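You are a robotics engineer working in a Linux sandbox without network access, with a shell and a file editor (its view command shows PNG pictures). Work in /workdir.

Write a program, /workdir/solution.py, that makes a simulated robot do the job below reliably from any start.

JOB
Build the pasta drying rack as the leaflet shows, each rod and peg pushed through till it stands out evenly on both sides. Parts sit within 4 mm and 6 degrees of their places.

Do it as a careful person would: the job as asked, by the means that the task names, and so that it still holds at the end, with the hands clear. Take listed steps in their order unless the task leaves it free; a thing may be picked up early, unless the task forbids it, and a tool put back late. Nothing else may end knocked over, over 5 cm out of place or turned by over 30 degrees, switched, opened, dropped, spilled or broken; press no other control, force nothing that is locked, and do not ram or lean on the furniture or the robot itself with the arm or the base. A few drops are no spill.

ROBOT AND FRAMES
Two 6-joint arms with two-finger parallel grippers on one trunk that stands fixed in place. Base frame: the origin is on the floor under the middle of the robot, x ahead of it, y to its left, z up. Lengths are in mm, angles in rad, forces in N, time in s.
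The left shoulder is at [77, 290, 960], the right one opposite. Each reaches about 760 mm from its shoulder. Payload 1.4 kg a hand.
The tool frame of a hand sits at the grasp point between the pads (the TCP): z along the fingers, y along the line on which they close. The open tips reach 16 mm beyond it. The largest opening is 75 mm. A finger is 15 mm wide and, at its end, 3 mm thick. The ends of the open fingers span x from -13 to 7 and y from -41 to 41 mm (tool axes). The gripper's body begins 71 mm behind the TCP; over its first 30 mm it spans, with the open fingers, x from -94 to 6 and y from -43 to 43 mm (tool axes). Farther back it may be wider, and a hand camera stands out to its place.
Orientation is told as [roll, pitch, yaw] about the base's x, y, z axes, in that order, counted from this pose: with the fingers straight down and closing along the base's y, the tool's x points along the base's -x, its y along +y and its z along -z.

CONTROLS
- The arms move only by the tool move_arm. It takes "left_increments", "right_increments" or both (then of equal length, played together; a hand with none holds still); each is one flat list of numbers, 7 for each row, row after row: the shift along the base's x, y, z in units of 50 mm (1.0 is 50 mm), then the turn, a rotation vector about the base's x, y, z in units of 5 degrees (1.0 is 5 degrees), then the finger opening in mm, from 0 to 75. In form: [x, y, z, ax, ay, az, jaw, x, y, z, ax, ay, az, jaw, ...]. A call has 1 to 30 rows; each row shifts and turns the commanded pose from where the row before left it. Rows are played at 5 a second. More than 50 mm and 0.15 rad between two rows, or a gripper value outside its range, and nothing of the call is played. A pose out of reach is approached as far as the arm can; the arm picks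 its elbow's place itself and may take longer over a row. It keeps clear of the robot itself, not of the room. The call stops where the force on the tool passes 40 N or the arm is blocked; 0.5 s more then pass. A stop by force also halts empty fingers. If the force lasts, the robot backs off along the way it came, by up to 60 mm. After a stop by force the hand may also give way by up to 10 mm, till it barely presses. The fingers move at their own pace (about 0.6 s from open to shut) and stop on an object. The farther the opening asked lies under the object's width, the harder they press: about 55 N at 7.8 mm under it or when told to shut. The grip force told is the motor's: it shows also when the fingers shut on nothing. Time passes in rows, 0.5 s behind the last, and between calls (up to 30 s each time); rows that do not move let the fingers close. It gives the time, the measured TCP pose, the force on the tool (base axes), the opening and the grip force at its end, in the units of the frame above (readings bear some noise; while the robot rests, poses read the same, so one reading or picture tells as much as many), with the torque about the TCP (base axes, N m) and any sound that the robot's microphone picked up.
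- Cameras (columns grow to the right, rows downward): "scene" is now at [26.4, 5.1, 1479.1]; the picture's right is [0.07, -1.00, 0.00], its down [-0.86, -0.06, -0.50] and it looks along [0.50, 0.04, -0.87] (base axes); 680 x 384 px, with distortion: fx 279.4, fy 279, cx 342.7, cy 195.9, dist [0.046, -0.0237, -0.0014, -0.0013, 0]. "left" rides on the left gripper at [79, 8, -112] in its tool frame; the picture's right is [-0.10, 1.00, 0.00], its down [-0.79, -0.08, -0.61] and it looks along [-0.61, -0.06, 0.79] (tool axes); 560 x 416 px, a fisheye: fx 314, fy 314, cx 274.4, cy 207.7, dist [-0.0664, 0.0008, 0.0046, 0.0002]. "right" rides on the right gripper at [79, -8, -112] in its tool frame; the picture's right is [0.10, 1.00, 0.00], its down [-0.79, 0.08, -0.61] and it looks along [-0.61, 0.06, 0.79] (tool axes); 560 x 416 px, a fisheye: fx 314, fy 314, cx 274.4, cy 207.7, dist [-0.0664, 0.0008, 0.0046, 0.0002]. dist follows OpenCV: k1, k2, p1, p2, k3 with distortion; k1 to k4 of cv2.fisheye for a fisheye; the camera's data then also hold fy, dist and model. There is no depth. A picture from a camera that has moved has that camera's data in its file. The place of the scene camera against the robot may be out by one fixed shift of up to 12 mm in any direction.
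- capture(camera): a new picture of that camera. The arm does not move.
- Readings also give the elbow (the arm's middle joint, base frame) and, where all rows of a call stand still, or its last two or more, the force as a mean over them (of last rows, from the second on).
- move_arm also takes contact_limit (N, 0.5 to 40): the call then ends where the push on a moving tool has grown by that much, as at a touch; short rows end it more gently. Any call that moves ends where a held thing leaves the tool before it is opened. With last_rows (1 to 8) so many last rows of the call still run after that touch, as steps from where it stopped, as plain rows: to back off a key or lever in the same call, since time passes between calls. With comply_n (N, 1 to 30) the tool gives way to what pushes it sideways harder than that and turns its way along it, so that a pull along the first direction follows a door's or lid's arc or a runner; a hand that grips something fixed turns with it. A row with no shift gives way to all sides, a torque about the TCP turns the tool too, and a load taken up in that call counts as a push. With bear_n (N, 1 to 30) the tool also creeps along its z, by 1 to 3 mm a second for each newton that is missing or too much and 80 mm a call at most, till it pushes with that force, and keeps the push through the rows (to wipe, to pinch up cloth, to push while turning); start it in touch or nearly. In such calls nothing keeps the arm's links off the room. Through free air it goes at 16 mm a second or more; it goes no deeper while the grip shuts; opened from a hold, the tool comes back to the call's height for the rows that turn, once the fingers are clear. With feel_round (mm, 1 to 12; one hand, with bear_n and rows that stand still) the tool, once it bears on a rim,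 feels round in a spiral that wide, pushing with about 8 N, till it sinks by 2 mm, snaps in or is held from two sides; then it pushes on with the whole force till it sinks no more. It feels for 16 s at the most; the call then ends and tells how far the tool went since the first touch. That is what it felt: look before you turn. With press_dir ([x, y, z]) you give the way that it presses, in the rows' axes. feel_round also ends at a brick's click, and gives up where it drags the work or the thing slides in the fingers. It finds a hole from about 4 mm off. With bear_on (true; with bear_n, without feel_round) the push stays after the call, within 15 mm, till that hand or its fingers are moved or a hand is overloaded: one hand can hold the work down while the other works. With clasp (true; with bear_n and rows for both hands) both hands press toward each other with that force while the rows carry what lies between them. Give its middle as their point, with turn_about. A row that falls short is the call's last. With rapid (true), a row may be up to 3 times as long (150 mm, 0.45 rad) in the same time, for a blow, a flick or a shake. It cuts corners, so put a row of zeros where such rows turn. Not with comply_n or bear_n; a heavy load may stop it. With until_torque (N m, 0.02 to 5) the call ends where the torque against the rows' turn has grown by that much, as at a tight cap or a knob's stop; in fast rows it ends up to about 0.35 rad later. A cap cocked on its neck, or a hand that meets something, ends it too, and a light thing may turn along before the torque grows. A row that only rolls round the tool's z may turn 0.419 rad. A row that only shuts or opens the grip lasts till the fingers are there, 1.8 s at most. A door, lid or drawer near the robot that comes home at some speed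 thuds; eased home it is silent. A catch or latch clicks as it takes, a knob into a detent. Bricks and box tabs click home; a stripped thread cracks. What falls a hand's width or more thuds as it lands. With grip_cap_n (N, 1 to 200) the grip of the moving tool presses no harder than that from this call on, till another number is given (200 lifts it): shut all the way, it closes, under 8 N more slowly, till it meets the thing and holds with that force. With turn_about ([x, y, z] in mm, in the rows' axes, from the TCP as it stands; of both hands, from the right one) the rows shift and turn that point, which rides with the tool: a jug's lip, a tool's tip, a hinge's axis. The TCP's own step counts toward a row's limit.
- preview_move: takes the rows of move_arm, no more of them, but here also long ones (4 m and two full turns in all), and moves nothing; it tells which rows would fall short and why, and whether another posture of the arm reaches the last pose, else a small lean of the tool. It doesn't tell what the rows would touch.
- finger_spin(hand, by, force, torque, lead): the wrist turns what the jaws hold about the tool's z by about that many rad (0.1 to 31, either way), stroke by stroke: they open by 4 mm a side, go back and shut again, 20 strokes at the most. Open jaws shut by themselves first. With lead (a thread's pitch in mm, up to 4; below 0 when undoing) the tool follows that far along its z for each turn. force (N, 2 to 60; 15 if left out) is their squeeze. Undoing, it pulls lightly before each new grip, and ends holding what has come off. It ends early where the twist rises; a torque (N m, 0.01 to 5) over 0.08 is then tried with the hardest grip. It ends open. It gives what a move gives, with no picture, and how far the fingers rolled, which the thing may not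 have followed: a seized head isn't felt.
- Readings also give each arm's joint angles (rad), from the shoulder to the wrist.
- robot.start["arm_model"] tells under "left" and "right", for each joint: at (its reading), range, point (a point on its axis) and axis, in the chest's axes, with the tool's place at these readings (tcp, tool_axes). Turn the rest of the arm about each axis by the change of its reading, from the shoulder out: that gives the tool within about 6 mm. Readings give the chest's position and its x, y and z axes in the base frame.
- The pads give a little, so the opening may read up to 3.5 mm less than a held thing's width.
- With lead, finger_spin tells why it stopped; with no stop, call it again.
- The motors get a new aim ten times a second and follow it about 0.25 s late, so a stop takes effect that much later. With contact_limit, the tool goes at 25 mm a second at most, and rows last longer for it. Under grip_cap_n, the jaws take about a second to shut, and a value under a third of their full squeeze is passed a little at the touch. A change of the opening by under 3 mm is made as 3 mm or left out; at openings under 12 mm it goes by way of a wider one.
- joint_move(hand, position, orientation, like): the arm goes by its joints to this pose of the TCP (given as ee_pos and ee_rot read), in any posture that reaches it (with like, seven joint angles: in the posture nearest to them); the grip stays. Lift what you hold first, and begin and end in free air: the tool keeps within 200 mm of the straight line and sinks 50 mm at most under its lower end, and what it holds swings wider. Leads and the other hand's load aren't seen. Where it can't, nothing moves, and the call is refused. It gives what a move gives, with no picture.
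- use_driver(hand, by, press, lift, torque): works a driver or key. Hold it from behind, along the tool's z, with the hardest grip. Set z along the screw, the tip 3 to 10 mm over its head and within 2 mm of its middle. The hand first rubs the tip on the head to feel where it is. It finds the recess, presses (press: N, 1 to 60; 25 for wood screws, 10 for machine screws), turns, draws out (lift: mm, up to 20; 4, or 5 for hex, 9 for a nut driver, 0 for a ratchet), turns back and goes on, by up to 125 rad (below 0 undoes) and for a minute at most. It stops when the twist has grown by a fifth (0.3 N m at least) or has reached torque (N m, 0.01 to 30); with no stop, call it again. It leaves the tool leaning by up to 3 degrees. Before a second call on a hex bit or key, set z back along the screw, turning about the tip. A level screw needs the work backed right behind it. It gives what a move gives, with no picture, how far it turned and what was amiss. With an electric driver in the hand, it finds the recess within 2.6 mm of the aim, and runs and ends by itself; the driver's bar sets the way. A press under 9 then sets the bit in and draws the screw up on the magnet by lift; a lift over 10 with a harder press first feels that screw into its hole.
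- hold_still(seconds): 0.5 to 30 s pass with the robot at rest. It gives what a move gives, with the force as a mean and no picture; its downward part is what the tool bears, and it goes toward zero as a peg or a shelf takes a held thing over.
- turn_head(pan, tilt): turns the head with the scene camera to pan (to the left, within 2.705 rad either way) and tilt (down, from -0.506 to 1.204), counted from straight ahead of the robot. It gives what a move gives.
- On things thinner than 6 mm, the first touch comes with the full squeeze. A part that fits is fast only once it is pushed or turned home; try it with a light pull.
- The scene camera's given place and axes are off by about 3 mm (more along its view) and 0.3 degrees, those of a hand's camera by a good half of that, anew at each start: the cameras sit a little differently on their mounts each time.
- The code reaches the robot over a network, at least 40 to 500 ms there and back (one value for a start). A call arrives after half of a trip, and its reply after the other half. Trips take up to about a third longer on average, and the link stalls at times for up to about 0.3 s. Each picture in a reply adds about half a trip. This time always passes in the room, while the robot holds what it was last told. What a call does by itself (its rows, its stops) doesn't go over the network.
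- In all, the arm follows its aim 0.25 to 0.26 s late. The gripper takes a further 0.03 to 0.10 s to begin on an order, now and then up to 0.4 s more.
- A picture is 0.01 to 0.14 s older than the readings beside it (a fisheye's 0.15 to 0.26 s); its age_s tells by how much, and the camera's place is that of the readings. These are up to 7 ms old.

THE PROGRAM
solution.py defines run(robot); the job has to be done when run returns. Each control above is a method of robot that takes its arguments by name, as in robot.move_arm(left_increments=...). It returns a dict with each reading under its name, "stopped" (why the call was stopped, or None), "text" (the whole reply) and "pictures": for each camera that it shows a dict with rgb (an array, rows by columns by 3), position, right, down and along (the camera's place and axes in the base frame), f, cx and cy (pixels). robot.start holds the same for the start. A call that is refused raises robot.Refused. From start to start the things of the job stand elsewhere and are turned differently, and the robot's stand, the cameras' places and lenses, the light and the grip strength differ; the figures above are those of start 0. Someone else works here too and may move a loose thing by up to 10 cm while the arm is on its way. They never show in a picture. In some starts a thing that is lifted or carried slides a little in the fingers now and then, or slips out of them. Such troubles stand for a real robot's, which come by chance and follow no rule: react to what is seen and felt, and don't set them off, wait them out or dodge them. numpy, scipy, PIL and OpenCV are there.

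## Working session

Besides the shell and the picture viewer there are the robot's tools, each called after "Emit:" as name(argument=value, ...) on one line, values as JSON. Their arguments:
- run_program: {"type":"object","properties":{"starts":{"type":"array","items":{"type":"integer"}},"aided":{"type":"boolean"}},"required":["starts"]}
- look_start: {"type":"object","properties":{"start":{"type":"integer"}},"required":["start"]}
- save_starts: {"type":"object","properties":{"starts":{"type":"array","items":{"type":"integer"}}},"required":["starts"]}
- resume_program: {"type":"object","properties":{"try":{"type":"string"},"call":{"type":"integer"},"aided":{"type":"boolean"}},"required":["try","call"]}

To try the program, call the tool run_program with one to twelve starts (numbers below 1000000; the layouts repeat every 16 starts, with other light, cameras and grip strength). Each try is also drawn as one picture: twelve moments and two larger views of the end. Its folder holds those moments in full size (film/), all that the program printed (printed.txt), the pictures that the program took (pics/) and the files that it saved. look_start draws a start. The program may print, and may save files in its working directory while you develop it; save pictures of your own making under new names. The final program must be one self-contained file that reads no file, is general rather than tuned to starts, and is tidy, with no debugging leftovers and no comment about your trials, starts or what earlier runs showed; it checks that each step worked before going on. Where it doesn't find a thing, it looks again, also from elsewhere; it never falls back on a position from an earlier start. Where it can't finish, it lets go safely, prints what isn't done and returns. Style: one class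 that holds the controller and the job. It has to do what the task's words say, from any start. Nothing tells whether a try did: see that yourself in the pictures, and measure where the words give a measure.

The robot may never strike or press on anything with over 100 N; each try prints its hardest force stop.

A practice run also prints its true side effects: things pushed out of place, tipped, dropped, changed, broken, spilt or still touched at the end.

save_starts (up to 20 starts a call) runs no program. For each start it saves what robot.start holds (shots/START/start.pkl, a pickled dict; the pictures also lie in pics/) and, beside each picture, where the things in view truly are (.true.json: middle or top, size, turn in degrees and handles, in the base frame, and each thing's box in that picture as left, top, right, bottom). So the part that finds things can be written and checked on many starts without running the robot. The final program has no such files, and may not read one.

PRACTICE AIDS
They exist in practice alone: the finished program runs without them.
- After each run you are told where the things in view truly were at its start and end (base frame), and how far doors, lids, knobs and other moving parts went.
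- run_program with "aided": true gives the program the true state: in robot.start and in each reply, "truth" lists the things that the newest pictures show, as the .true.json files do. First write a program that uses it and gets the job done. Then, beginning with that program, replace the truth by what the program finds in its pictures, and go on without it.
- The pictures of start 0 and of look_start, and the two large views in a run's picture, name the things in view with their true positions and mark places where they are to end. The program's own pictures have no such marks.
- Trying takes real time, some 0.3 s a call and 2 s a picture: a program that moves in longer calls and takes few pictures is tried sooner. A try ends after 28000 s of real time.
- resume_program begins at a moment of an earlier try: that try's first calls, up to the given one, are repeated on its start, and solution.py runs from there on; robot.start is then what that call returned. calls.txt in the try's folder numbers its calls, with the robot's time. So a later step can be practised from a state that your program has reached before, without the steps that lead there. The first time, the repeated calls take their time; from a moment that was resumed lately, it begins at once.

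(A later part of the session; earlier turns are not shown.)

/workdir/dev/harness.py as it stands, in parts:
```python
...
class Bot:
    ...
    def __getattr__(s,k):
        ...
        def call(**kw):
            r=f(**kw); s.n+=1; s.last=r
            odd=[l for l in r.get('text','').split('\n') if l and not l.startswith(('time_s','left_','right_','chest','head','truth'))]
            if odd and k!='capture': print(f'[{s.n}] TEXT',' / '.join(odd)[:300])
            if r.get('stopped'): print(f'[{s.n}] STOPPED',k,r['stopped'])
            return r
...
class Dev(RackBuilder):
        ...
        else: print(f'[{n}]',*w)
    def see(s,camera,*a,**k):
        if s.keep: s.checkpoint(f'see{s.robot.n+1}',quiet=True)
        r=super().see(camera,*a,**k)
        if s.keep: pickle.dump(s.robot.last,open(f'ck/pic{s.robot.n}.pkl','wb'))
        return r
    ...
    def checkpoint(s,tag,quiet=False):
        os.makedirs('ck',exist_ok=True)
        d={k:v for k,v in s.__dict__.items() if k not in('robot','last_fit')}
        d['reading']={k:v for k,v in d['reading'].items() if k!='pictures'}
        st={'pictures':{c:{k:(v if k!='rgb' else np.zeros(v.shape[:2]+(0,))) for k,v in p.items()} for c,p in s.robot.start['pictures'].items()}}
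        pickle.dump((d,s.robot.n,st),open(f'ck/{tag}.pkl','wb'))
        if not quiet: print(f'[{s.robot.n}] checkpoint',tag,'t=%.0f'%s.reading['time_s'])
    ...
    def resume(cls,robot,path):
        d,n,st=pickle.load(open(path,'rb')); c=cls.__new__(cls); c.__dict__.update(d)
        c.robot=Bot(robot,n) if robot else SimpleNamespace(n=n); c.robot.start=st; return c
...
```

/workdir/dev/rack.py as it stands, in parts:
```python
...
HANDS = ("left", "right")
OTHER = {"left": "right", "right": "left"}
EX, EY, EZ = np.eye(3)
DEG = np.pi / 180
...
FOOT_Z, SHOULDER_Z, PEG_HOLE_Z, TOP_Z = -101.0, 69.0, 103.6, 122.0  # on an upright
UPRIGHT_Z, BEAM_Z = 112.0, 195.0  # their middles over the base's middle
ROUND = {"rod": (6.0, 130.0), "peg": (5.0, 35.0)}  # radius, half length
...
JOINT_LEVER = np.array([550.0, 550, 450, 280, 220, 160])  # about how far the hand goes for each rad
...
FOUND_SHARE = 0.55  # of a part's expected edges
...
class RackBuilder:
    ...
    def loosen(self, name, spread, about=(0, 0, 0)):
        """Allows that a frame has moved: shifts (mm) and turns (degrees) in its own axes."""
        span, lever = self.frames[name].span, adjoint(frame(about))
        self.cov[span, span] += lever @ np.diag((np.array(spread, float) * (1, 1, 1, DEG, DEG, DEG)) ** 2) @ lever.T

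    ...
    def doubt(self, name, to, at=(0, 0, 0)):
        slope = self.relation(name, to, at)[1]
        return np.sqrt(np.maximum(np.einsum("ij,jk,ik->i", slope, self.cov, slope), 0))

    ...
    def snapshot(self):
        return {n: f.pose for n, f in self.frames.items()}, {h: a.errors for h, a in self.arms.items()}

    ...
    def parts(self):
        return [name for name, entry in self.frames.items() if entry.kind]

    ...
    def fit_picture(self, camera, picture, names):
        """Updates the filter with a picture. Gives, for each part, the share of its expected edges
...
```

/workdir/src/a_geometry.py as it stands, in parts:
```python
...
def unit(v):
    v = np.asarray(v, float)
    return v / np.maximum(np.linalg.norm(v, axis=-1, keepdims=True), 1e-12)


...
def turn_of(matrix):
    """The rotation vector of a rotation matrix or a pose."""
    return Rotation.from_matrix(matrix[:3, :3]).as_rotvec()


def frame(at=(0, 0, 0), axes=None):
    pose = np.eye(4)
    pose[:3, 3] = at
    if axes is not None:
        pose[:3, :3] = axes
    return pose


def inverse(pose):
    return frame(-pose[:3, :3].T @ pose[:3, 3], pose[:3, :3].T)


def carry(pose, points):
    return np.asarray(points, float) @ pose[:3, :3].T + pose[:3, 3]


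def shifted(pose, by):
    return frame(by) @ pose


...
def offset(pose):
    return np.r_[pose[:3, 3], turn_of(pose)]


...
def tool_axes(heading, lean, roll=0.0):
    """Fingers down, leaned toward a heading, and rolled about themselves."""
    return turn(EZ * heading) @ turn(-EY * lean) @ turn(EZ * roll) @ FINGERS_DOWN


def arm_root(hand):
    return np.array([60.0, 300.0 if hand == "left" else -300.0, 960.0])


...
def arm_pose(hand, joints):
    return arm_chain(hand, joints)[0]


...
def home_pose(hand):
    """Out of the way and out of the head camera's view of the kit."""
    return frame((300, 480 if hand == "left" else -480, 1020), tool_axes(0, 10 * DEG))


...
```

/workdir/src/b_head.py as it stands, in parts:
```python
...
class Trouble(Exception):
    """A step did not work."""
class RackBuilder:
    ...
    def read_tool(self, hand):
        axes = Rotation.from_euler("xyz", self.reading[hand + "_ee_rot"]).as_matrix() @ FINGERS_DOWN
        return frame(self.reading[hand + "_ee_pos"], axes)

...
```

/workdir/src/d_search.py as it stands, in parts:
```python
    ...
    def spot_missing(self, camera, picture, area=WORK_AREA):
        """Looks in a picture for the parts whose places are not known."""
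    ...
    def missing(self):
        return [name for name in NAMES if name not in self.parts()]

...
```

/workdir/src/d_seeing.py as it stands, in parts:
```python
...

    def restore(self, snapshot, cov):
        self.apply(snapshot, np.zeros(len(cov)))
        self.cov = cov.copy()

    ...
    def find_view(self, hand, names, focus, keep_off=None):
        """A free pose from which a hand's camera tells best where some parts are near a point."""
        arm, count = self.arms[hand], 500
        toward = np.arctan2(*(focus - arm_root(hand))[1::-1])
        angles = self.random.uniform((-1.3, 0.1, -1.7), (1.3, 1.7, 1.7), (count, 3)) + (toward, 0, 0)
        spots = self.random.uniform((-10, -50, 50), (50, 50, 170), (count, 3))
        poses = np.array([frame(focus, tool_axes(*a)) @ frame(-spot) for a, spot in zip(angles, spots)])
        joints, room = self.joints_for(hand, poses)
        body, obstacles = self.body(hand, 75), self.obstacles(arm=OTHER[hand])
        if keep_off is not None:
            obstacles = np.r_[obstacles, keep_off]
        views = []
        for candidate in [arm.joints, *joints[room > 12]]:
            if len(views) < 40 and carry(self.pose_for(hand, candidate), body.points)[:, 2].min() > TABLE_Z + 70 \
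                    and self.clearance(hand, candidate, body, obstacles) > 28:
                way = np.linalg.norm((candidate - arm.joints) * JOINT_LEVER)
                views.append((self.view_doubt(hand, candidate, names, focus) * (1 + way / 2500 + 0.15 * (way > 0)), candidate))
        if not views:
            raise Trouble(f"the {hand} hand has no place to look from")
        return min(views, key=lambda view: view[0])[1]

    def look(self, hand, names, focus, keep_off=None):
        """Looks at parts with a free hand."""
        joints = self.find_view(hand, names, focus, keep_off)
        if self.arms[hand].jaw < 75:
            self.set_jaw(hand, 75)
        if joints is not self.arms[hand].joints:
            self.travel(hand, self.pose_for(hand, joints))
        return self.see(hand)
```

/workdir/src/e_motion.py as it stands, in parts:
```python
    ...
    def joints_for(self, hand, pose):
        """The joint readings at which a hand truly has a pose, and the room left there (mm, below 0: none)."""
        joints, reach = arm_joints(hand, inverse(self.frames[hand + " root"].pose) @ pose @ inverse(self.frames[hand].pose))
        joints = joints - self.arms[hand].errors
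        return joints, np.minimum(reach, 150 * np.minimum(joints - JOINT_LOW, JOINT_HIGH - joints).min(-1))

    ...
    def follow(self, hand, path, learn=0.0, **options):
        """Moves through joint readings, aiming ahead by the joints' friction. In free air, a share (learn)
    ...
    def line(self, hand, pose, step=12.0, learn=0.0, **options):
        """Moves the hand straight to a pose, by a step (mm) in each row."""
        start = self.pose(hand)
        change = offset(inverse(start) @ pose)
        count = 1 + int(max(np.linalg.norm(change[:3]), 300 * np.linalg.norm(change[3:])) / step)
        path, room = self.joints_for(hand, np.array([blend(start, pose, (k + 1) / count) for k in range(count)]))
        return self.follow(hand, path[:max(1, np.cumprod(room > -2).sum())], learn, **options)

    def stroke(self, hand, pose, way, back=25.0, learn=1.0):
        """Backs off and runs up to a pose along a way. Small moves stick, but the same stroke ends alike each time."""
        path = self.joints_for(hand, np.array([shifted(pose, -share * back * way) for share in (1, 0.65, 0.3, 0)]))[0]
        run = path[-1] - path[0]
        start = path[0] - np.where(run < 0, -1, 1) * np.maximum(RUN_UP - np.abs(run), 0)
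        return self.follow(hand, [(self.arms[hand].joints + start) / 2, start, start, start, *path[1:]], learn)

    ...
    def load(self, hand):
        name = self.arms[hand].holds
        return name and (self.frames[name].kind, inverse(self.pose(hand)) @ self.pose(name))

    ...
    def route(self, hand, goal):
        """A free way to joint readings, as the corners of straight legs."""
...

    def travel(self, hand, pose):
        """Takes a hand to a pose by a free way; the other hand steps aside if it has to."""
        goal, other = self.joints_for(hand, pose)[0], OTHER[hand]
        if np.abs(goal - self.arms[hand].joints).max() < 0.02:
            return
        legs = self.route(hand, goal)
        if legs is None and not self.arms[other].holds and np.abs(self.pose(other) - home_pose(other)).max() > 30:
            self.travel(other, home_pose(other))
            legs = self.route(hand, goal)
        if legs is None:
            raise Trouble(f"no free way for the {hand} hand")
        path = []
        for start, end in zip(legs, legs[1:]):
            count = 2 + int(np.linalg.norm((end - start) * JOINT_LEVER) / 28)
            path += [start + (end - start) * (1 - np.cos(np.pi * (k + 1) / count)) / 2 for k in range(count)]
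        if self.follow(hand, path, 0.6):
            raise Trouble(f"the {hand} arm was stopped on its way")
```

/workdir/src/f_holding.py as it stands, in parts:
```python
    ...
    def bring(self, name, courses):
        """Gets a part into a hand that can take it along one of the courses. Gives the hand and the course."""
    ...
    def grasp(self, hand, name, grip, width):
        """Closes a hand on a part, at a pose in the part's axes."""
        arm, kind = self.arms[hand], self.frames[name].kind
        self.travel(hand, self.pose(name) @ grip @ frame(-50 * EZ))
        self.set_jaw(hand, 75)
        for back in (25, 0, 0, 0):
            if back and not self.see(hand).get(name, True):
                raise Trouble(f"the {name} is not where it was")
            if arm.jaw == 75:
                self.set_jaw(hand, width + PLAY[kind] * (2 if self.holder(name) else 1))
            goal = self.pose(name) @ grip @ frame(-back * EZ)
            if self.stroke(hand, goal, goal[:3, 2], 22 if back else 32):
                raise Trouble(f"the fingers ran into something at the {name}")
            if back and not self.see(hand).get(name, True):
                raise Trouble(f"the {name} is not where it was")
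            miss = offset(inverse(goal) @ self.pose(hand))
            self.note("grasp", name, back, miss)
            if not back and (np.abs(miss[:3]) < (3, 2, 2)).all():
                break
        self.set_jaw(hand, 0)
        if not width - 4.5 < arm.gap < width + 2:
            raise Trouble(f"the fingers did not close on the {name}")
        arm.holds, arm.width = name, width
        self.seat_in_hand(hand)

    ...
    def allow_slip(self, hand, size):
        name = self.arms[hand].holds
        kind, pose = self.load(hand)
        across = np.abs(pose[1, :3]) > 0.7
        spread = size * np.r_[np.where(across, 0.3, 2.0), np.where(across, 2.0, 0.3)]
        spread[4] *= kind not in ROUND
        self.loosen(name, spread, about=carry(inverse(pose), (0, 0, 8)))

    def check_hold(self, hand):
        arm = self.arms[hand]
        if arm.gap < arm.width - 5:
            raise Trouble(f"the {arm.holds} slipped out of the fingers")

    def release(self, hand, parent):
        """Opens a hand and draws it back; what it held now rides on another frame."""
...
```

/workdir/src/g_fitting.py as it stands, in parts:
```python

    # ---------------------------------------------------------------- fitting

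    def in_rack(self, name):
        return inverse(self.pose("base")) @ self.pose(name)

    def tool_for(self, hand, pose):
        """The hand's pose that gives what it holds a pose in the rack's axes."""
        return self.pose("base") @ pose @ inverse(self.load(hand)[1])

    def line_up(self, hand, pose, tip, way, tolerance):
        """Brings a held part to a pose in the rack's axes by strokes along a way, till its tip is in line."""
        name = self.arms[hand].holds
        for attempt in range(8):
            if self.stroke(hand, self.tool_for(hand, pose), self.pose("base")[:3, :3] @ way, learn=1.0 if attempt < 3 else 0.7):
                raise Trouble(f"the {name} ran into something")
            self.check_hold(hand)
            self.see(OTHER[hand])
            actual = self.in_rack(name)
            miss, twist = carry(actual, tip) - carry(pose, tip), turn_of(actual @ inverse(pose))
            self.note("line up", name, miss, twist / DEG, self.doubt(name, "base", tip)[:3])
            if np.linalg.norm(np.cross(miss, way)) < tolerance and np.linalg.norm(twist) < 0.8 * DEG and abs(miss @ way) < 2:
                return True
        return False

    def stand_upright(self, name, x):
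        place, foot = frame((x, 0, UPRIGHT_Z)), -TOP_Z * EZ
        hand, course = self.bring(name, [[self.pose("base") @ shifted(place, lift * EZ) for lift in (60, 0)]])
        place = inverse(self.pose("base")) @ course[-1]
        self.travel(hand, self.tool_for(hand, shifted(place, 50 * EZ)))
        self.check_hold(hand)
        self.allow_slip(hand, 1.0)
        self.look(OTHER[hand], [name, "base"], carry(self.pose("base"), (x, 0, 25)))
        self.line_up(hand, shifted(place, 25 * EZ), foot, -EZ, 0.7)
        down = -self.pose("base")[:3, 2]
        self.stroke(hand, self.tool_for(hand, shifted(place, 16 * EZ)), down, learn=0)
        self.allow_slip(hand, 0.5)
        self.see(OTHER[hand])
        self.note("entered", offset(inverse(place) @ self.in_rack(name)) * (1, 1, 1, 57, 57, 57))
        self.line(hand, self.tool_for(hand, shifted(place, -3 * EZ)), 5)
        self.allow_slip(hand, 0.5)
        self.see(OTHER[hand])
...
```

```bash
cd /workdir && sed -n 76,84p runs/010_start0/calls.txt | cut -c1-300; grep -n "TEXT" runs/011_start0/printed.txt | cut -c1-260 | sed 's/^[0-9]*:\[[0-9]*\]//' | sed 's/[-0-9.]\+/N/g' | sort | uniq -c | sort -rn | head; cat dev/util.py; tail -40 runs/010_start0/printed.txt | cut -c1-200
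```

```text
76 213.6 s move_arm
77 215.2 s move_arm
78 217.3 s move_arm
79 227.3 s move_arm
80 230.1 s move_arm
81 232.4 s move_arm
82 239.5 s move_arm
83 240.6 s move_arm
84 240.7 s capture
    193  TEXT right joints allow a turn about the tool's z of: [N, N]
      1  TEXT left joints allow a turn about the tool's z of: [N, N]
from rack import *
import pickle, json, glob, time
np.set_printoptions(suppress=True, precision=2, linewidth=200)
KIND={'rack base':'base','top beam':'beam','upright':'upright','locking peg':'peg','drying rod':'rod'}
def seed_truth(c,things,s=1.0):
    n={}
    for t in things:
        k=KIND.get(t['name'])
        if not k: continue
        n[k]=n.get(k,-1)+1; name=k if k in('base','beam') else f'{k} {n[k]}'
        y=t['yaw']*DEG; sp=(s,s,.1,.03,.03,.5*s)
        if k=='upright': R=turn(EZ*y)@np.array([[0,0,1.],[1,0,0],[0,1,0]]); sp=(s,.1,s,.03,.5*s,.03)
        else:
            y=(y+np.pi/2+np.pi/2)%np.pi-np.pi/2; R=turn(EZ*y)
        if k in ROUND: sp=(s,s,.5,.1,0,.5*s)
        c.add_frame(name,'table',frame(np.array(t['centre'])-(0,0,740),R),sp,k)
def true_things(i):
    T={}
    for cam in ['scene','left','right']:
        for t in json.load(open(f'/workdir/shots/{i}/pics/000_{cam}.true.json'))['things']: T[(t['name'],tuple(t['centre']))]=t
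    return list(T.values())
def overlay(c,cam,pic,z=1,fit=None):
    im=cv2.resize(np.ascontiguousarray(pic['rgb']),None,fx=z,fy=z,interpolation=cv2.INTER_CUBIC)
    e,good,miss=fit or c.last_fit
    for p,g in zip(e.pixels,good):
        u,v=((p+.5)*z-.5).round().astype(int); im[v,u]=(0,255,0) if g else (255,0,0)
        if not g or z>1: im[v:v+2,u:u+2]=im[v,u]
    return im if cam=='scene' else np.ascontiguousarray(im[::-1,::-1])
def mosaic(ims,cols=3,path='/workdir/pics/m.png',scale=1):
    h=max(i.shape[0] for i in ims); w=max(i.shape[1] for i in ims); rows=-(-len(ims)//cols)
    M=np.zeros((rows*h,cols*w,3),'u1')
    for k,i in enumerate(ims): M[k//cols*h:k//cols*h+i.shape[0],k%cols*w:k%cols*w+i.shape[1]]=i
    if scale!=1: M=cv2.resize(M,None,fx=scale,fy=scale,interpolation=cv2.INTER_AREA)
    cv2.imwrite(path,M[:,:,::-1])
def fmt(res): return ' '.join(f"{n.replace(' ','')[:1]+n.replace(' ','')[-1]}:{s:.2f}/{l:.0f}" for n,(s,l) in res.items() if l>20)
[47] see left bem:1.00/473 up0:0.79/771
[47] line up upright 0 [ 2.85 -0.73  1.15] [ 0.17 -0.38 -0.29] [0.91 0.74 0.57]
[49] see left bem:1.00/474 up0:0.88/778
[49] line up upright 0 [ 0.09 -0.25 -1.17] [-0.16 -0.05  0.22] [0.76 0.62 0.49]
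[51] see left bem:1.00/468 up0:0.82/774
[51] entered [-0.47 -0.56 18.84  0.16  0.03  0.04]
[53] see left bem:1.00/468 up0:0.81/662
[53] pushed [ 0.41 -1.22  3.    0.28 -0.48 -0.39]
[56] see left bem:1.00/468 up0:0.86/874
[56] released [ 0.06  0.1   0.41 -0.06 -0.13 -0.55]
[56] checkpoint 0 t=132
[59] see left bae:0.99/439 bem:0.95/914 up0:0.89/502 up1:0.98/530
[62] see left bem:0.97/955 up0:0.88/446 up1:0.99/612
[62] grasp upright 1 25 [ 2.87 -2.02 -0.22  0.    0.01  0.  ]
[63] grasp upright 1 0 [-0.01  0.17  0.19 -0.   -0.   -0.  ]
[71] see right up1:0.88/528
[74] see right bae:0.99/406 up1:0.96/611
[74] grasp upright 1 25 [-1.54 -0.03 -0.66  0.   -0.    0.  ]
[75] grasp upright 1 0 [ 1.48 -1.22  1.17  0.    0.    0.01]
[84] see left bae:0.98/680 bem:0.98/711 up0:0.80/547 ro0:0.76/138 ro2:0.80/132 pe0:0.59/63 pe1:0.56/63
[86] see left bae:0.98/652 bem:0.97/718 up0:0.75/550 up1:0.83/772 ro0:0.77/135 ro2:0.80/132 pe1:0.59/63
[86] line up upright 1 [ 1.44 23.25 59.64] [8.27 0.11 7.78] [0.59 1.22 0.41]
[88] see left bae:0.99/610 bem:0.98/724 up0:0.76/551 up1:0.80/745 ro0:0.67/108 pe0:0.57/63 pe1:0.47/63
[88] line up upright 1 [3.5  0.38 2.99] [ 0.42 -0.97  0.24] [0.46 0.75 0.38]
[90] see left bae:0.98/602 bem:0.98/724 up0:0.78/551 up1:0.77/745 ro0:0.67/100 pe0:0.53/63 pe1:0.58/63
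[90] line up upright 1 [ 0.02 -0.77 -0.57] [-0.04  0.02  0.18] [0.41 0.65 0.35]
[92] see left bae:0.98/595 bem:0.93/725 up0:0.78/550 up1:0.84/747 ro0:0.65/103 ro2:0.79/131 pe0:0.41/63 pe1:0.59/63
[92] line up upright 1 [-0.45  0.73  0.78] [ 0.28  0.22 -0.07] [0.39 0.62 0.36]
[94] see left bae:0.99/595 bem:0.97/728 up0:0.76/551 up1:0.76/746 ro0:0.68/100 ro2:0.78/131 pe0:0.46/64 pe1:0.57/63
[94] line up upright 1 [ 0.16 -0.82 -0.25] [-0.2  -0.12  0.2 ] [0.38 0.61 0.33]
[96] see left bae:0.99/586 bem:0.98/726 up0:0.74/551 up1:0.80/745 ro0:0.67/100 pe0:0.46/64 pe1:0.55/63
[96] line up upright 1 [-0.41  0.54 -0.62] [ 0.01  0.05 -0.18] [0.36 0.59 0.32]
[98] see left bae:0.99/562 bem:0.99/729 up0:0.76/551 up1:0.77/748 ro0:0.69/107 ro2:0.78/131 pe0:0.43/64 pe1:0.62/63
[98] entered [ 1.11  1.67 20.94  0.76 -0.32  0.19]
[100] see left bae:0.97/580 bem:0.98/729 up0:0.77/551 up1:0.80/748 ro0:0.71/127 ro2:0.69/131 ro3:0.76/127 pe1:0.51/63
[100] pushed [ 4.84  5.64 21.08  2.6  -1.62 -0.75]
[103] see left bae:0.93/579 bem:0.98/727 up0:0.79/550 up1:0.22/936 ro0:0.11/127 ro2:0.44/131 pe1:0.57/63
[103] released [ 4.84  5.64 21.1   2.61 -1.61 -0.76]
[103] checkpoint 1 t=274
real 199 s
```

```bash
cd /workdir && python - <<'EOF'
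import re
p='src/d_seeing.py'; s=open(p).read()
a=s.index('    def see('); b=s.index('    def restore(')
s=s[:a]+'''    def see(self, camera, wanted=(), fresh=True):
        """Takes a picture into the filter. Gives those of the wanted parts that are in view and not where they should be."""
        if fresh:
            self.picture = self.robot.capture(camera=camera)["pictures"][camera]
        eye, before, best = self.pose(camera + " camera")[:3, 3], (self.snapshot(), self.cov.copy()), None
        names = [name for name in self.parts() if name in wanted or self.frames[name].kind not in ROUND
                 or np.linalg.norm(self.pose(name)[:3, 3] - eye) < 330]
        for attempt in range(4):
            self.restore(*before)
            if attempt >= 2:
                for hand in HANDS:
                    self.loosen(hand, (2.5, 2.5, 2.5, 0.6, 0.6, 0.6), about=(0, 0, -100))
            fits = self.fit_picture(camera, self.picture, names)
            score = sum(share * length for share, length in fits.values()) / (1 + sum(length for _, length in fits.values()))
            lost = [name for name, (share, length) in fits.items() if length > 50 and share < FOUND_SHARE]
            if best is None or score > best[0] + 0.02 * attempt:
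                best = score, lost, self.snapshot(), self.cov, fits
            if best[0] > 0.75 and not set(best[1]) & set(wanted):
                break
        _, lost, *state, fits = best
        self.restore(*(before if lost else state))
        if lost and len(lost) < len(names):
            self.fit_picture(camera, self.picture, [name for name in names if name not in lost])
        self.note("see", camera, self.picture, fits)
        return [name for name in wanted if name in lost]

'''+s[b:]
s=s.replace('''        spots = self.random.uniform((-10, -50, 50), (50, 50, 170), (count, 3))
''','''        rays = np.c_[self.random.uniform((-0.3, -0.42), (0.3, -0.1), (count, 2)), np.ones(count)]
        spots = carry(self.frames[hand + " camera"].pose, unit(rays) * self.random.uniform(170, 280, (count, 1)))
''')
s=s.replace("        return self.see(hand)\n","        return self.see(hand, names)\n")
open(p,'w').write(s)

p='src/d_search.py'; s=open(p).read()
s=s.replace('''                self.see(hand)
                self.spot_missing(hand, self.picture, (point[:2] - height - 40, point[:2] + height + 40))
                self.see(hand, fresh=False)
''','''                sought = self.missing()
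                self.see(hand)
                self.spot_missing(hand, self.picture, (point[:2] - height - 40, point[:2] + height + 40))
                self.see(hand, [name for name in sought if name in self.parts()], fresh=False)
''')
open(p,'w').write(s)

p='src/f_holding.py'; s=open(p).read()
s=s.replace("if back and not self.see(hand).get(name, True):","if back and self.see(hand, [name]):")
open(p,'w').write(s)

p='src/e_motion.py'; s=open(p).read()
a=s.index('    def travel(')
s=s[:a]+'''    def travel(self, hand, pose):
        """Takes a hand to a pose by a free way; the other hand steps aside if it has to."""
        arm, other, goal = self.arms[hand], OTHER[hand], self.joints_for(hand, pose)[0]
        for tolerance in (0.02, 0.08, 0.08, 0.08):
            if np.abs(goal - arm.joints).max() < tolerance:
                return
            legs = self.route(hand, goal)
            if legs is None and not self.arms[other].holds and np.abs(self.pose(other) - home_pose(other)).max() > 30:
                self.travel(other, home_pose(other))
                legs = self.route(hand, goal)
            if legs is None:
                raise Trouble(f"no free way for the {hand} hand")
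            path = []
            for start, end in zip(legs, legs[1:]):
                count = 2 + int(np.linalg.norm((end - start) * JOINT_LEVER) / 28)
                path += [start + (end - start) * (1 - np.cos(np.pi * (k + 1) / count)) / 2 for k in range(count)]
            if self.follow(hand, path, 0.6):
                raise Trouble(f"the {hand} arm was stopped on its way")
            if np.abs(goal - arm.joints).max() > 0.08:
                self.note("travel missed", hand, goal - arm.joints, [np.round(leg / DEG) for leg in legs])
                arm.command = self.read_tool(hand)
        raise Trouble(f"the {hand} arm did not get to its goal")
'''
open(p,'w').write(s)

open('src/g_fitting.py','w').write('''
    # ---------------------------------------------------------------- fitting

    def pose_in(self, name, host):
        return inverse(self.pose(host)) @ self.pose(name)

    def tool_for(self, hand, host, pose):
        """The hand's pose that gives what it holds a pose in another part's axes."""
        return self.pose(host) @ pose @ inverse(self.load(hand)[1])

    def allow_sway(self, size):
        """Allows that a touch has shifted the base and has rocked what stands on it."""
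        self.loosen("base", size * np.array([1, 1, 0.1, 0.1, 0.05, 0.3]))
        for name in self.parts():
            if self.frames[name].parent == "base":
                foot = FOOT_Z if self.frames[name].kind == "upright" else FOOT_Z + UPRIGHT_Z - BEAM_Z
                self.loosen(name, size * np.array([0.2, 0.2, 0.3, 0.6, 0.4, 0.4]), about=foot * EZ)

    def watch(self, hand, hosts, size=1.0):
        """The other hand's camera follows up a move of a held part that may have touched the rack."""
        name = self.arms[hand].holds
        self.check_hold(hand)
        for more in (size, 4):
            self.allow_slip(hand, more / 4)
            self.allow_sway(more)
            if not self.see(OTHER[hand], [name, *hosts], fresh=more == size):
                return
        raise Trouble(f"lost sight of the {name} or its place")

    def enter(self, hand, host, place, tip, way, deep):
        """Sets the tip of a held part into its hole: strokes to the rim till one ends in line, then a push.
        The pose with the tip at the rim (place) and the way in are given in the host's axes."""
        name = self.arms[hand].holds

        def tip_at():
            miss = carry(self.pose_in(name, host), tip) - carry(place, tip)
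            self.note("tip", name, miss, turn_of(self.pose_in(name, host) @ inverse(place)) / DEG, self.doubt(name, host, tip)[:3])
            return np.linalg.norm(np.cross(miss, way)), miss @ way

        for attempt in range(14):
            goal = self.tool_for(hand, host, shifted(place, (1.5 if attempt else -4) * way))
            if self.stroke(hand, goal, self.pose(host)[:3, :3] @ way, learn=0.5 if attempt else 1):
                raise Trouble(f"the {name} ran into something")
            self.watch(hand, [host], 0.3)
            aside, depth = tip_at()
            if aside < 1.3 + 0.07 * attempt and depth > -1.2:
                self.line(hand, self.tool_for(hand, host, shifted(place, deep * way)), 4)
                self.watch(hand, [host])
                if tip_at()[1] > 4:
                    return
        raise Trouble(f"the {name} does not go into its hole")

    def stand_upright(self, name, x):
        place, foot = frame((x, 0, UPRIGHT_Z)), -TOP_Z * EZ
        hand, course = self.bring(name, [[self.pose("base") @ shifted(place, lift * EZ) for lift in (60, 0)]])
        place = inverse(self.pose("base")) @ course[-1]
        self.travel(hand, self.tool_for(hand, "base", shifted(place, 50 * EZ)))
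        self.check_hold(hand)
        self.allow_slip(hand, 1.0)
        self.look(OTHER[hand], [name, "base"], carry(self.pose("base"), (x, 0, 25)))
        self.enter(hand, "base", shifted(place, 21 * EZ), foot, -EZ, 12)
        self.line(hand, self.tool_for(hand, "base", shifted(place, -4 * EZ)), 5)
        self.watch(hand, ["base"])
        self.note("pushed", offset(inverse(place) @ self.pose_in(name, "base")) * (1, 1, 1, 57, 57, 57))
        self.release(hand, "base")
        self.loosen(name, (0.5, 0.5, 3, 0.6, 0.6, 0.6), about=foot)
        self.allow_sway(1)
        self.see(OTHER[hand], [name, "base"])
        self.note("released", offset(inverse(place) @ self.pose_in(name, "base")) * (1, 1, 1, 57, 57, 57))

    def note(self, *what):
        pass
''')
p='dev/harness.py'; s=open(p).read()
s=s.replace("'chest','head','truth'))]","'chest','head','truth')) and 'joints allow a turn' not in l]")
open(p,'w').write(s)
EOF
python dev/build.py; cat > solution.py <<'EOF'
import sys; sys.path.insert(0,'/workdir/dev')
from harness import *
@guarded
def run(robot):
    c=Dev.resume(robot,'/workdir/runs/010_start0/ck/0.pkl'); c.quiet=True
    x=-c.pose_in('upright 0','base')[0,3]
    c.stand_upright('upright 1',np.sign(x)*112); c.checkpoint('uprights')
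    pose=c.pose('beam'); place=frame((0,0,BEAM_Z))
    hand,course=c.bring('beam',[[c.pose('base')@shifted(place,l*EZ) for l in (80,0)]])
    print(hand,c.load(hand)[1]); c.checkpoint('beam')
    c.travel(hand,c.tool_for(hand,'base',shifted(inverse(c.pose('base'))@course[-1],70*EZ)))
    c.allow_slip(hand,1); c.checkpoint('beam_over')
    for x in (112,-112):
        c.look(OTHER[hand],['beam','upright 0' if x*c.pose_in('upright 0','base')[0,3]>0 else 'upright 1'],carry(c.pose('base'),(x,0,240)))
EOF
```

```text
(no output)
```

Emit:
resume_program(try="010_start0", call=56)

```text
start 0: the program ran to its end; ended at 213 s after 18 calls; force stops 0; side effects: stendi post is still touched; picture: runs/012_start0/film.png
truly, at the start (base frame, mm): rack base middle [559.0, 46.0, 751.0], turned -95.0 degrees; top beam middle [587.0, 208.0, 754.0], turned -92.0 degrees; upright middle [537.0, 305.0, 751.0], turned 6.0 degrees; locking peg middle [613.0, -128.0, 761.0], turned -89.0 degrees; upright middle [534.0, 408.0, 751.0], turned 20.0 degrees; locking peg middle [653.0, -128.0, 761.0], turned -89.0 degrees; drying rod middle [356.0, -257.0, 762.0], turned -93.0 degrees; drying rod middle [394.0, -259.0, 762.0], turned -93.0 degrees; drying rod middle [432.0, -261.0, 762.0], turned -93.0 degrees; drying rod middle [470.0, -263.0, 762.0], turned -93.0 degrees; drying rod middle [508.0, -265.0, 762.0], turned -93.0 degrees; rod rest middle [432.0, -261.0, 751.0], turned -93.0 degrees
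truly, at the end (base frame, mm): rack base middle [572.0, -64.0, 751.0], turned -138.0 degrees; top beam middle [587.0, 208.0, 754.0], turned -92.0 degrees; upright middle [475.0, -123.0, 891.0], turned -85.0 degrees; locking peg middle [557.0, -246.0, 761.0], turned -138.0 degrees; upright middle [647.0, -146.0, 864.0], turned -138.0 degrees; locking peg middle [587.0, -275.0, 761.0], turned -138.0 degrees; drying rod middle [354.0, -259.0, 762.0], turned -93.0 degrees; drying rod middle [392.0, -260.0, 762.0], turned -93.0 degrees; drying rod middle [430.0, -262.0, 762.0], turned -93.0 degrees; drying rod middle [467.0, -264.0, 762.0], turned -93.0 degrees; drying rod middle [505.0, -266.0, 762.0], turned -92.0 degrees; rod rest middle [429.0, -262.0, 751.0], turned -92.0 degrees; peg rest middle [577.0, -256.0, 750.0], turned -139.0 degrees; leaflet middle [855.0, -62.0, 873.0], turned -83.0 degrees
[62] grasp upright 1 25 [ 2.2  -2.58  0.53  0.    0.01  0.  ]
[63] grasp upright 1 0 [ 0.42  0.64 -0.87 -0.01  0.   -0.  ]
[66] TEXT left hand out of reach, approached as far as the arm can: row 19 (row 19: the arm would meet the other arm; short by 10.0 mm and 0.035 rad)
[67] travel missed left [-0.33  0.02  0.15 -0.26 -0.35 -0.07] [array([  0.,  29., 109.,   7.,   2.,  -3.]), array([ -7.,  28., 109., -47.,  -5.,  -7.]), array([-39.,  40.,  87., -28., -41.,  17.]), array([-37.,  34., 107., -40., -25., -15.])]
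[68] TEXT left hand out of reach, approached as far as the arm can: row 3 (row 3: the arm would meet the other arm; short by 24.0 mm and 0.07 rad)
[68] travel missed left [-0.33  0.02  0.16 -0.25 -0.34 -0.07] [array([-18.,  32.,  98., -25.,  -5., -11.]), array([-38.,  41.,  87., -46., -22., -19.]), array([-37.,  34., 107., -40., -25., -15.])]
[69] TEXT right hand out of reach, approached as far as the arm can: row 5 (row 5: the arm would meet the other arm; short by 10.0 mm and 0.017 rad)
[70] travel missed right [-1.43 -0.51 -0.14  1.74  1.12 -1.08] [array([ 41.,  62.,  73., -45., -50.,  -2.]), array([-34.,   7.,  87.,  79.,   6., -36.])]
[73] travel missed left [ 0.07 -0.13  0.19 -0.08  0.09  0.05] [array([-22.,  33.,  97., -24., -10., -13.]), array([-37.,  34., 107., -40., -25., -15.])]
Traceback (most recent call last):
  File "/workdir/dev/harness.py", line 56, in run
    try: f(robot)
         ~^^^^^^^
  File "solution.py", line 7, in run
    c.stand_upright('upright 1',np.sign(x)*112); c.checkpoint('uprights')
    ~~~~~~~~~~~~~~~^^^^^^^^^^^^^^^^^^^^^^^^^^^^
  File "/workdir/dev/rack.py", line 1354, in stand_upright
    hand, course = self.bring(name, [[self.pose("base") @ shifted(place, lift * EZ) for lift in (60, 0)]])
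                   ~~~~~~~~~~^^^^^^^^^^^^^^^^^^^^^^^^^^^^^^^^^^^^^^^^^^^^^^^^^^^^^^^^^^^^^^^^^^^^^^^^^^^^^
  File "/workdir/dev/rack.py", line 1207, in bring
    self.hand_over(name, *meeting, options[index].width)
    ~~~~~~~~~~~~~~^^^^^^^^^^^^^^^^^^^^^^^^^^^^^^^^^^^^^^
  File "/workdir/dev/rack.py", line 1294, in hand_over
    self.travel(giver, pose @ inverse(self.load(giver)[1]))
    ~~~~~~~~~~~^^^^^^^^^^^^^^^^^^^^^^^^^^^^^^^^^^^^^^^^^^^^
  File "/workdir/dev/rack.py", line 1131, in travel
    raise Trouble(f"the {hand} arm did not get to its goal")
rack.Trouble: the left arm did not get to its goal

real 95 s
```

View /workdir/runs/012_start0/film.png

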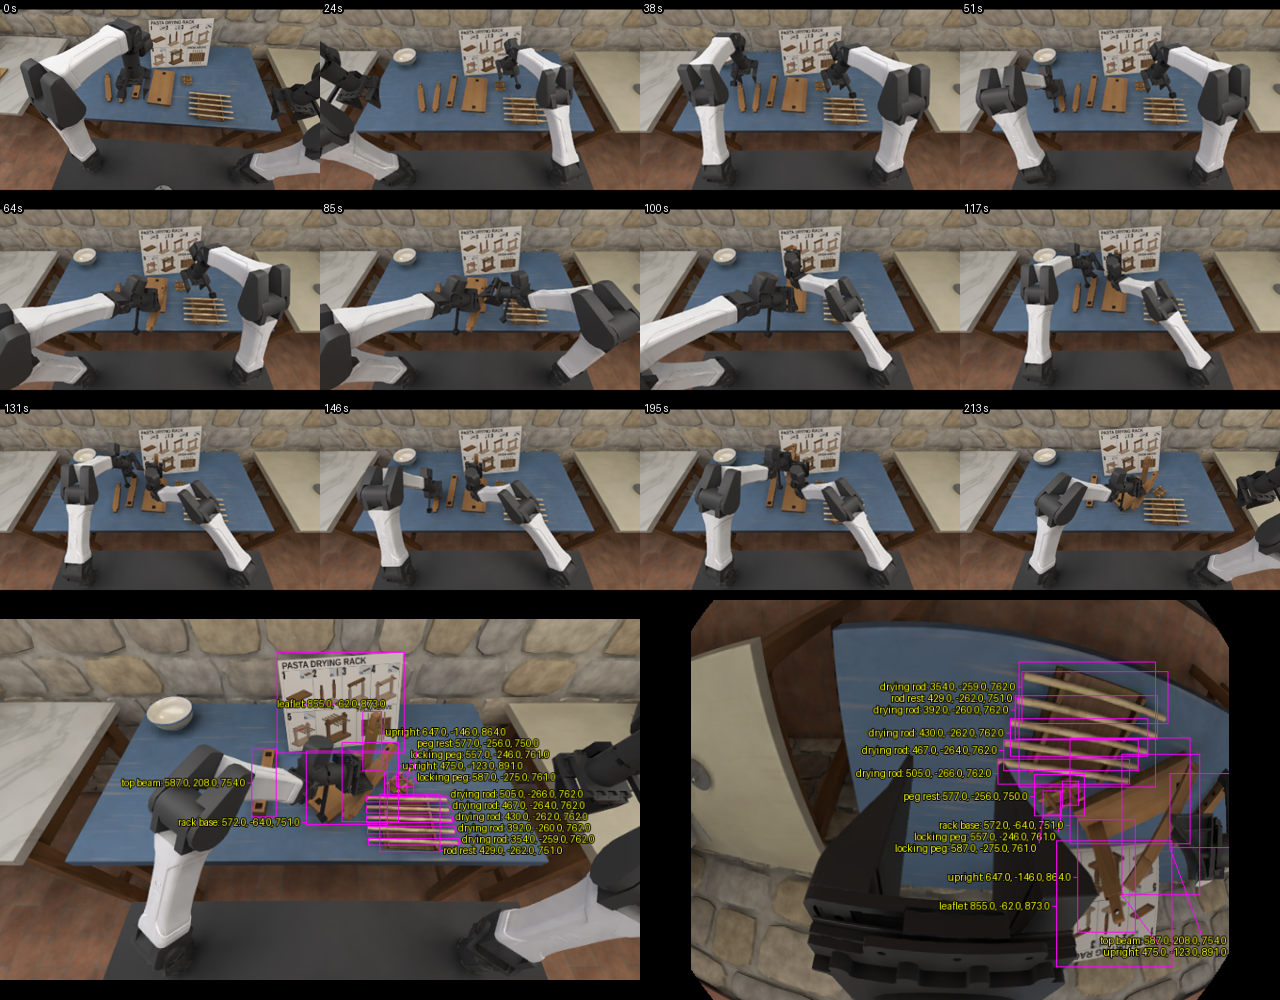

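```bash
cd /workdir && cat runs/012_start0/calls.txt | tail -20; ls runs/012_start0 runs/012_start0/film; cat runs/012_start0/printed.txt | head -20 | cut -c1-250
```

```text
55 131.5 s move_arm
56 131.6 s capture
57 137.0 s move_arm
58 138.4 s move_arm
59 138.7 s capture
60 141.1 s move_arm
61 143.4 s move_arm
62 143.5 s capture
63 146.1 s move_arm
64 147.7 s move_arm
65 150.0 s move_arm
66 159.9 s move_arm
67 162.1 s move_arm
68 163.7 s move_arm
69 195.3 s move_arm
70 198.5 s move_arm
71 205.1 s move_arm
72 207.7 s move_arm
73 210.5 s move_arm
74 212.8 s move_arm
runs/012_start0:
calls.txt
ck
film
film.png
ov
pics
printed.txt
solution.py

runs/012_start0/film:
00_0s.png
01_24s.png
02_38s.png
03_51s.png
04_64s.png
05_85s.png
06_100s.png
07_117s.png
08_131s.png
09_146s.png
10_195s.png
11_213s.png
[62] grasp upright 1 25 [ 2.2  -2.58  0.53  0.    0.01  0.  ]
[63] grasp upright 1 0 [ 0.42  0.64 -0.87 -0.01  0.   -0.  ]
[66] TEXT left hand out of reach, approached as far as the arm can: row 19 (row 19: the arm would meet the other arm; short by 10.0 mm and 0.035 rad)
[67] travel missed left [-0.33  0.02  0.15 -0.26 -0.35 -0.07] [array([  0.,  29., 109.,   7.,   2.,  -3.]), array([ -7.,  28., 109., -47.,  -5.,  -7.]), array([-39.,  40.,  87., -28., -41.,  17.]), array([-37.,  34., 107., -40., -25., -15.])]
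[68] TEXT left hand out of reach, approached as far as the arm can: row 3 (row 3: the arm would meet the other arm; short by 24.0 mm and 0.07 rad)
[68] travel missed left [-0.33  0.02  0.16 -0.25 -0.34 -0.07] [array([-18.,  32.,  98., -25.,  -5., -11.]), array([-38.,  41.,  87., -46., -22., -19.]), array([-37.,  34., 107., -40., -25., -15.])]
[69] TEXT right hand out of reach, approached as far as the arm can: row 5 (row 5: the arm would meet the other arm; short by 10.0 mm and 0.017 rad)
[70] travel missed right [-1.43 -0.51 -0.14  1.74  1.12 -1.08] [array([ 41.,  62.,  73., -45., -50.,  -2.]), array([-34.,   7.,  87.,  79.,   6., -36.])]
[73] travel missed left [ 0.07 -0.13  0.19 -0.08  0.09  0.05] [array([-22.,  33.,  97., -24., -10., -13.]), array([-37.,  34., 107., -40., -25., -15.])]
Traceback (most recent call last):
  File "/workdir/dev/harness.py", line 56, in run
    try: f(robot)
         ~^^^^^^^
  File "solution.py", line 7, in run
    c.stand_upright('upright 1',np.sign(x)*112); c.checkpoint('uprights')
    ~~~~~~~~~~~~~~~^^^^^^^^^^^^^^^^^^^^^^^^^^^^
  File "/workdir/dev/rack.py", line 1354, in stand_upright
    hand, course = self.bring(name, [[self.pose("base") @ shifted(place, lift * EZ) for lift in (60, 0)]])
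                   ~~~~~~~~~~^^^^^^^^^^^^^^^^^^^^^^^^^^^^^^^^^^^^^^^^^^^^^^^^^^^^^^^^^^^^^^^^^^^^^^^^^^^^^
  File "/workdir/dev/rack.py", line 1207, in bring
```

```bash
cd /workdir && cat > solution.py <<'EOF'
import sys; sys.path.insert(0,'/workdir/dev')
from harness import *
@guarded
def run(robot):
    c=Dev(Bot(robot)); rng=np.random.default_rng(1); log=[]
    for h in HANDS: c.travel(h,home_pose(h))
    def rows(h,path):
        out=[]; last=c.arms[h].command
        for q in path:
            P=arm_pose(h,q); out+=list(np.r_[(P[:3,3]-last[:3,3])/50,turn_of(P@inverse(last))/(5*DEG),75]); last=P
        return out
    def sample(h,at):
        while True:
            tow=np.arctan2(*(at-arm_root(h))[1::-1])
            P=frame(at+rng.normal(0,35,3),tool_axes(tow+rng.uniform(-1.3,1.3),rng.uniform(0,1.7),rng.uniform(-1.7,1.7)))
            q,room=c.joints_for(h,P)
            if room>15: return q
    sh=np.r_[np.linspace(0,.55,7)[1:],np.linspace(.55,1,25)[1:]]
    for k in range(420):
        at=rng.uniform((330,-150,880),(560,150,1100))
        G={h:sample(h,at) for h in HANDS}
        paths={h:[c.arms[h].joints+s*(G[h]-c.arms[h].joints) for s in sh] for h in HANDS}
        try: r=robot.preview_move(**{h+'_increments':rows(h,paths[h]) for h in HANDS})
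        except robot.Refused as e: print('refused',e); continue
        log.append((paths,r['text']))
        if k<3: print(r['text'][:700], list(r.keys()))
    pickle.dump(log,open('log.pkl','wb'))
    # what a short row does to the command
    c.travel('right',frame((420,-60,1020),tool_axes(.6,.5)))
    c.travel('left',frame((420,250,1020),tool_axes(-.6,.5)))
    b=c.robot
    def show(t,r): print(t,r['left_ee_pos'],r['time_s'],r['stopped'])
    show('before',b.hold_still(seconds=.5))
    r=b.move_arm(left_increments=[0,-.9,0,0,0,0,75]*10); show('short',r); print(r['text'][:600])
    show('zero',b.move_arm(left_increments=[0,0,0,0,0,0,75]*4))
    show('back 90',b.move_arm(left_increments=[0,.9,0,0,0,0,75]*2+[0,0,0,0,0,0,75]*3))
    r=b.move_arm(left_increments=[.9,0,0,0,0,0,75]*12); show('reach',r)
    show('zero',b.move_arm(left_increments=[0,0,0,0,0,0,75]*4))
    show('back 90',b.move_arm(left_increments=[-.9,0,0,0,0,0,75]*2+[0,0,0,0,0,0,75]*3))
EOF
```

```text
(no output)
```

Emit:
run_program(starts=[0], aided=true)

```text
start 0: the program ran to its end; ended at 69 s after 431 calls; force stops 0; side effects: none; picture: runs/013_start0/film.png
truly, at the start (base frame, mm): rack base middle [559.0, 46.0, 751.0], turned -95.0 degrees; top beam middle [587.0, 208.0, 754.0], turned -92.0 degrees; upright middle [537.0, 305.0, 751.0], turned 6.0 degrees; locking peg middle [613.0, -128.0, 761.0], turned -89.0 degrees; upright middle [534.0, 408.0, 751.0], turned 20.0 degrees; locking peg middle [653.0, -128.0, 761.0], turned -89.0 degrees; drying rod middle [356.0, -257.0, 762.0], turned -93.0 degrees; drying rod middle [394.0, -259.0, 762.0], turned -93.0 degrees; drying rod middle [432.0, -261.0, 762.0], turned -93.0 degrees; drying rod middle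 [470.0, -263.0, 762.0], turned -93.0 degrees; drying rod middle [508.0, -265.0, 762.0], turned -93.0 degrees; rod rest middle [432.0, -261.0, 751.0], turned -93.0 degrees
truly, at the end (base frame, mm): rack base middle [559.0, 46.0, 751.0], turned -95.0 degrees; top beam middle [587.0, 208.0, 754.0], turned -92.0 degrees; upright middle [537.0, 305.0, 751.0], turned 6.0 degrees; locking peg middle [613.0, -128.0, 761.0], turned -89.0 degrees; upright middle [534.0, 408.0, 751.0], turned 20.0 degrees; locking peg middle [653.0, -128.0, 761.0], turned -89.0 degrees; drying rod middle [356.0, -257.0, 762.0], turned -93.0 degrees; drying rod middle [394.0, -259.0, 762.0], turned -93.0 degrees; drying rod middle [432.0, -261.0, 762.0], turned -93.0 degrees; drying rod middle [470.0, -263.0, 762.0], turned -93.0 degrees; drying rod middle [508.0, -265.0, 762.0], turned -93.0 degrees; rod rest middle [432.0, -261.0, 751.0], turned -93.0 degrees; peg rest middle [633.0, -128.0, 750.0], turned -89.0 degrees
every row is in reach ['stopped', 'text', 'every row is in reach', 'truth', 'pictures']
every row is in reach ['stopped', 'text', 'every row is in reach', 'truth', 'pictures']
every row is in reach ['stopped', 'text', 'every row is in reach', 'truth', 'pictures']
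before [419.5, 250.3, 1020.6] 59.8 None
[6] TEXT left hand out of reach, approached as far as the arm can: row 5 (row 5: the arm would meet the other arm; short by 15.0 mm and 0.0 rad)
short [424.9, 56.6, 1018.7] 61.4 None
time_s: 61.4
left_ee_pos: [424.9, 56.6, 1018.7]
left_ee_rot: [0.035, -0.499, -0.579]
left_force: [-1.3, 6.2, -4.0]
left_ft_torque: [-0.21, 0.09, 0.01]
left_finger_gap: 74.8
left_gripper_force: 0.1
left_joint angles: [0.604, 0.365, 0.0, 1.271, 1.009, 1.616, 0.021]
left_elbow: [154.0, 235.0, 1207.1]
left hand out of reach, approached as far as the arm can: row 5 (row 5: the arm would meet the other arm; short by 15.0 mm and 0.0 rad)
right_ee_pos: [420.0, -62.7, 1019.2]
right_ee_rot: [-0.01, -0.49, 0.593]
right_force: [-2.4, -4.4, -0.6]
right_ft_torque: [0.38, -0.12, 0.18]
right_finger_gap: 74.8

zero [424.9, 56.4, 1018.9] 62.7 None
back 90 [419.3, 127.8, 1019.1] 64.3 None
[9] TEXT left hand out of reach, approached as far as the arm can: row 4 (row 4: the arm can't take that pose from this posture; short by 45.0 mm and 0.0 rad)
reach [556.5, 126.1, 1030.8] 65.8 None
zero [582.7, 117.8, 1047.0] 67.2 None
back 90 [462.9, 128.2, 1005.9] 68.9 None
real 76 s
```

```bash
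cd /workdir && cut -c1-700 runs/013_start0/printed.txt | head -50
```

```text
every row is in reach ['stopped', 'text', 'every row is in reach', 'truth', 'pictures']
every row is in reach ['stopped', 'text', 'every row is in reach', 'truth', 'pictures']
every row is in reach ['stopped', 'text', 'every row is in reach', 'truth', 'pictures']
before [419.5, 250.3, 1020.6] 59.8 None
[6] TEXT left hand out of reach, approached as far as the arm can: row 5 (row 5: the arm would meet the other arm; short by 15.0 mm and 0.0 rad)
short [424.9, 56.6, 1018.7] 61.4 None
time_s: 61.4
left_ee_pos: [424.9, 56.6, 1018.7]
left_ee_rot: [0.035, -0.499, -0.579]
left_force: [-1.3, 6.2, -4.0]
left_ft_torque: [-0.21, 0.09, 0.01]
left_finger_gap: 74.8
left_gripper_force: 0.1
left_joint angles: [0.604, 0.365, 0.0, 1.271, 1.009, 1.616, 0.021]
left_elbow: [154.0, 235.0, 1207.1]
left hand out of reach, approached as far as the arm can: row 5 (row 5: the arm would meet the other arm; short by 15.0 mm and 0.0 rad)
right_ee_pos: [420.0, -62.7, 1019.2]
right_ee_rot: [-0.01, -0.49, 0.593]
right_force: [-2.4, -4.4, -0.6]
right_ft_torque: [0.38, -0.12, 0.18]
right_finger_gap: 74.8

zero [424.9, 56.4, 1018.9] 62.7 None
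back 90 [419.3, 127.8, 1019.1] 64.3 None
[9] TEXT left hand out of reach, approached as far as the arm can: row 4 (row 4: the arm can't take that pose from this posture; short by 45.0 mm and 0.0 rad)
reach [556.5, 126.1, 1030.8] 65.8 None
zero [582.7, 117.8, 1047.0] 67.2 None
back 90 [462.9, 128.2, 1005.9] 68.9 None
real 76 s
```

```bash
cd /workdir/dev && cat > t11.py <<'EOF'
from util import *
import re, collections
log=pickle.load(open('/workdir/runs/013_start0/log.pkl','rb'))
cnt=collections.Counter(re.sub(r'[-0-9.]+','N',t)[:170] for _,t in log)
for k,v in cnt.most_common(8): print(v,k)
print([t for _,t in log if 'meet' in t][:3])
EOF
python t11.py
```

```text
290 every row is in reach
66 left hand would fall short: row N, N (row N: the arm would meet the other arm; short by N mm and N rad; another posture of the arm reaches the last pose)
right hand would
19 left hand would fall short: row N (row N: the arm would meet the other arm; short by N mm and N rad; another posture of the arm reaches the last pose)
right hand would fa
13 left hand would fall short: row N, N, N (row N: the arm would meet the other arm; short by N mm and N rad; another posture of the arm reaches the last pose)
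right hand wo
9 left hand would fall short: row N (row N: the arm would meet the other arm; short by N mm and N rad; another posture of the arm reaches the last pose)
5 right hand would fall short: row N (row N: the arm would meet the other arm; short by N mm and N rad; another posture of the arm reaches the last pose)
4 right hand would fall short: row N, N, N, N (row N: the arm would meet the other arm; short by N mm and N rad; another posture of the arm reaches the last pose)
3 right hand would fall short: row N, N, N (row N: the arm would meet the other arm; short by N mm and N rad; another posture of the arm reaches the last pose)
['left hand would fall short: row 22, 23 (row 22: the arm would meet the other arm; short by 8.0 mm and 0.017 rad; another posture of the arm reaches the last pose)\nright hand would fall short: row 22, 23 (row 22: the arm would meet the other arm; short by 10.0 mm and 0.035 rad; another posture of the arm reaches the last pose)', 'left hand would fall short: row 26, 27 (row 26: the arm would meet the other arm; short by 4.0 mm and 0.017 rad; another posture of the arm reaches the last pose)\nright hand would fall short: row 27 (row 27: the arm would meet the other arm; short by 9.0 mm and 0.017 rad; another posture of the arm reaches the last pose)', 'left hand would fall short: row 22, 23 (row 22: the arm would meet the other arm; short by 14.0 mm and 0.017 rad; another posture of the arm reaches the last pose)\nright hand would fall short: row 22, 23 (row 22: the arm would meet the other arm; short by 9.0 mm and 0.017 rad; another posture of the arm reaches the last pose)']
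```

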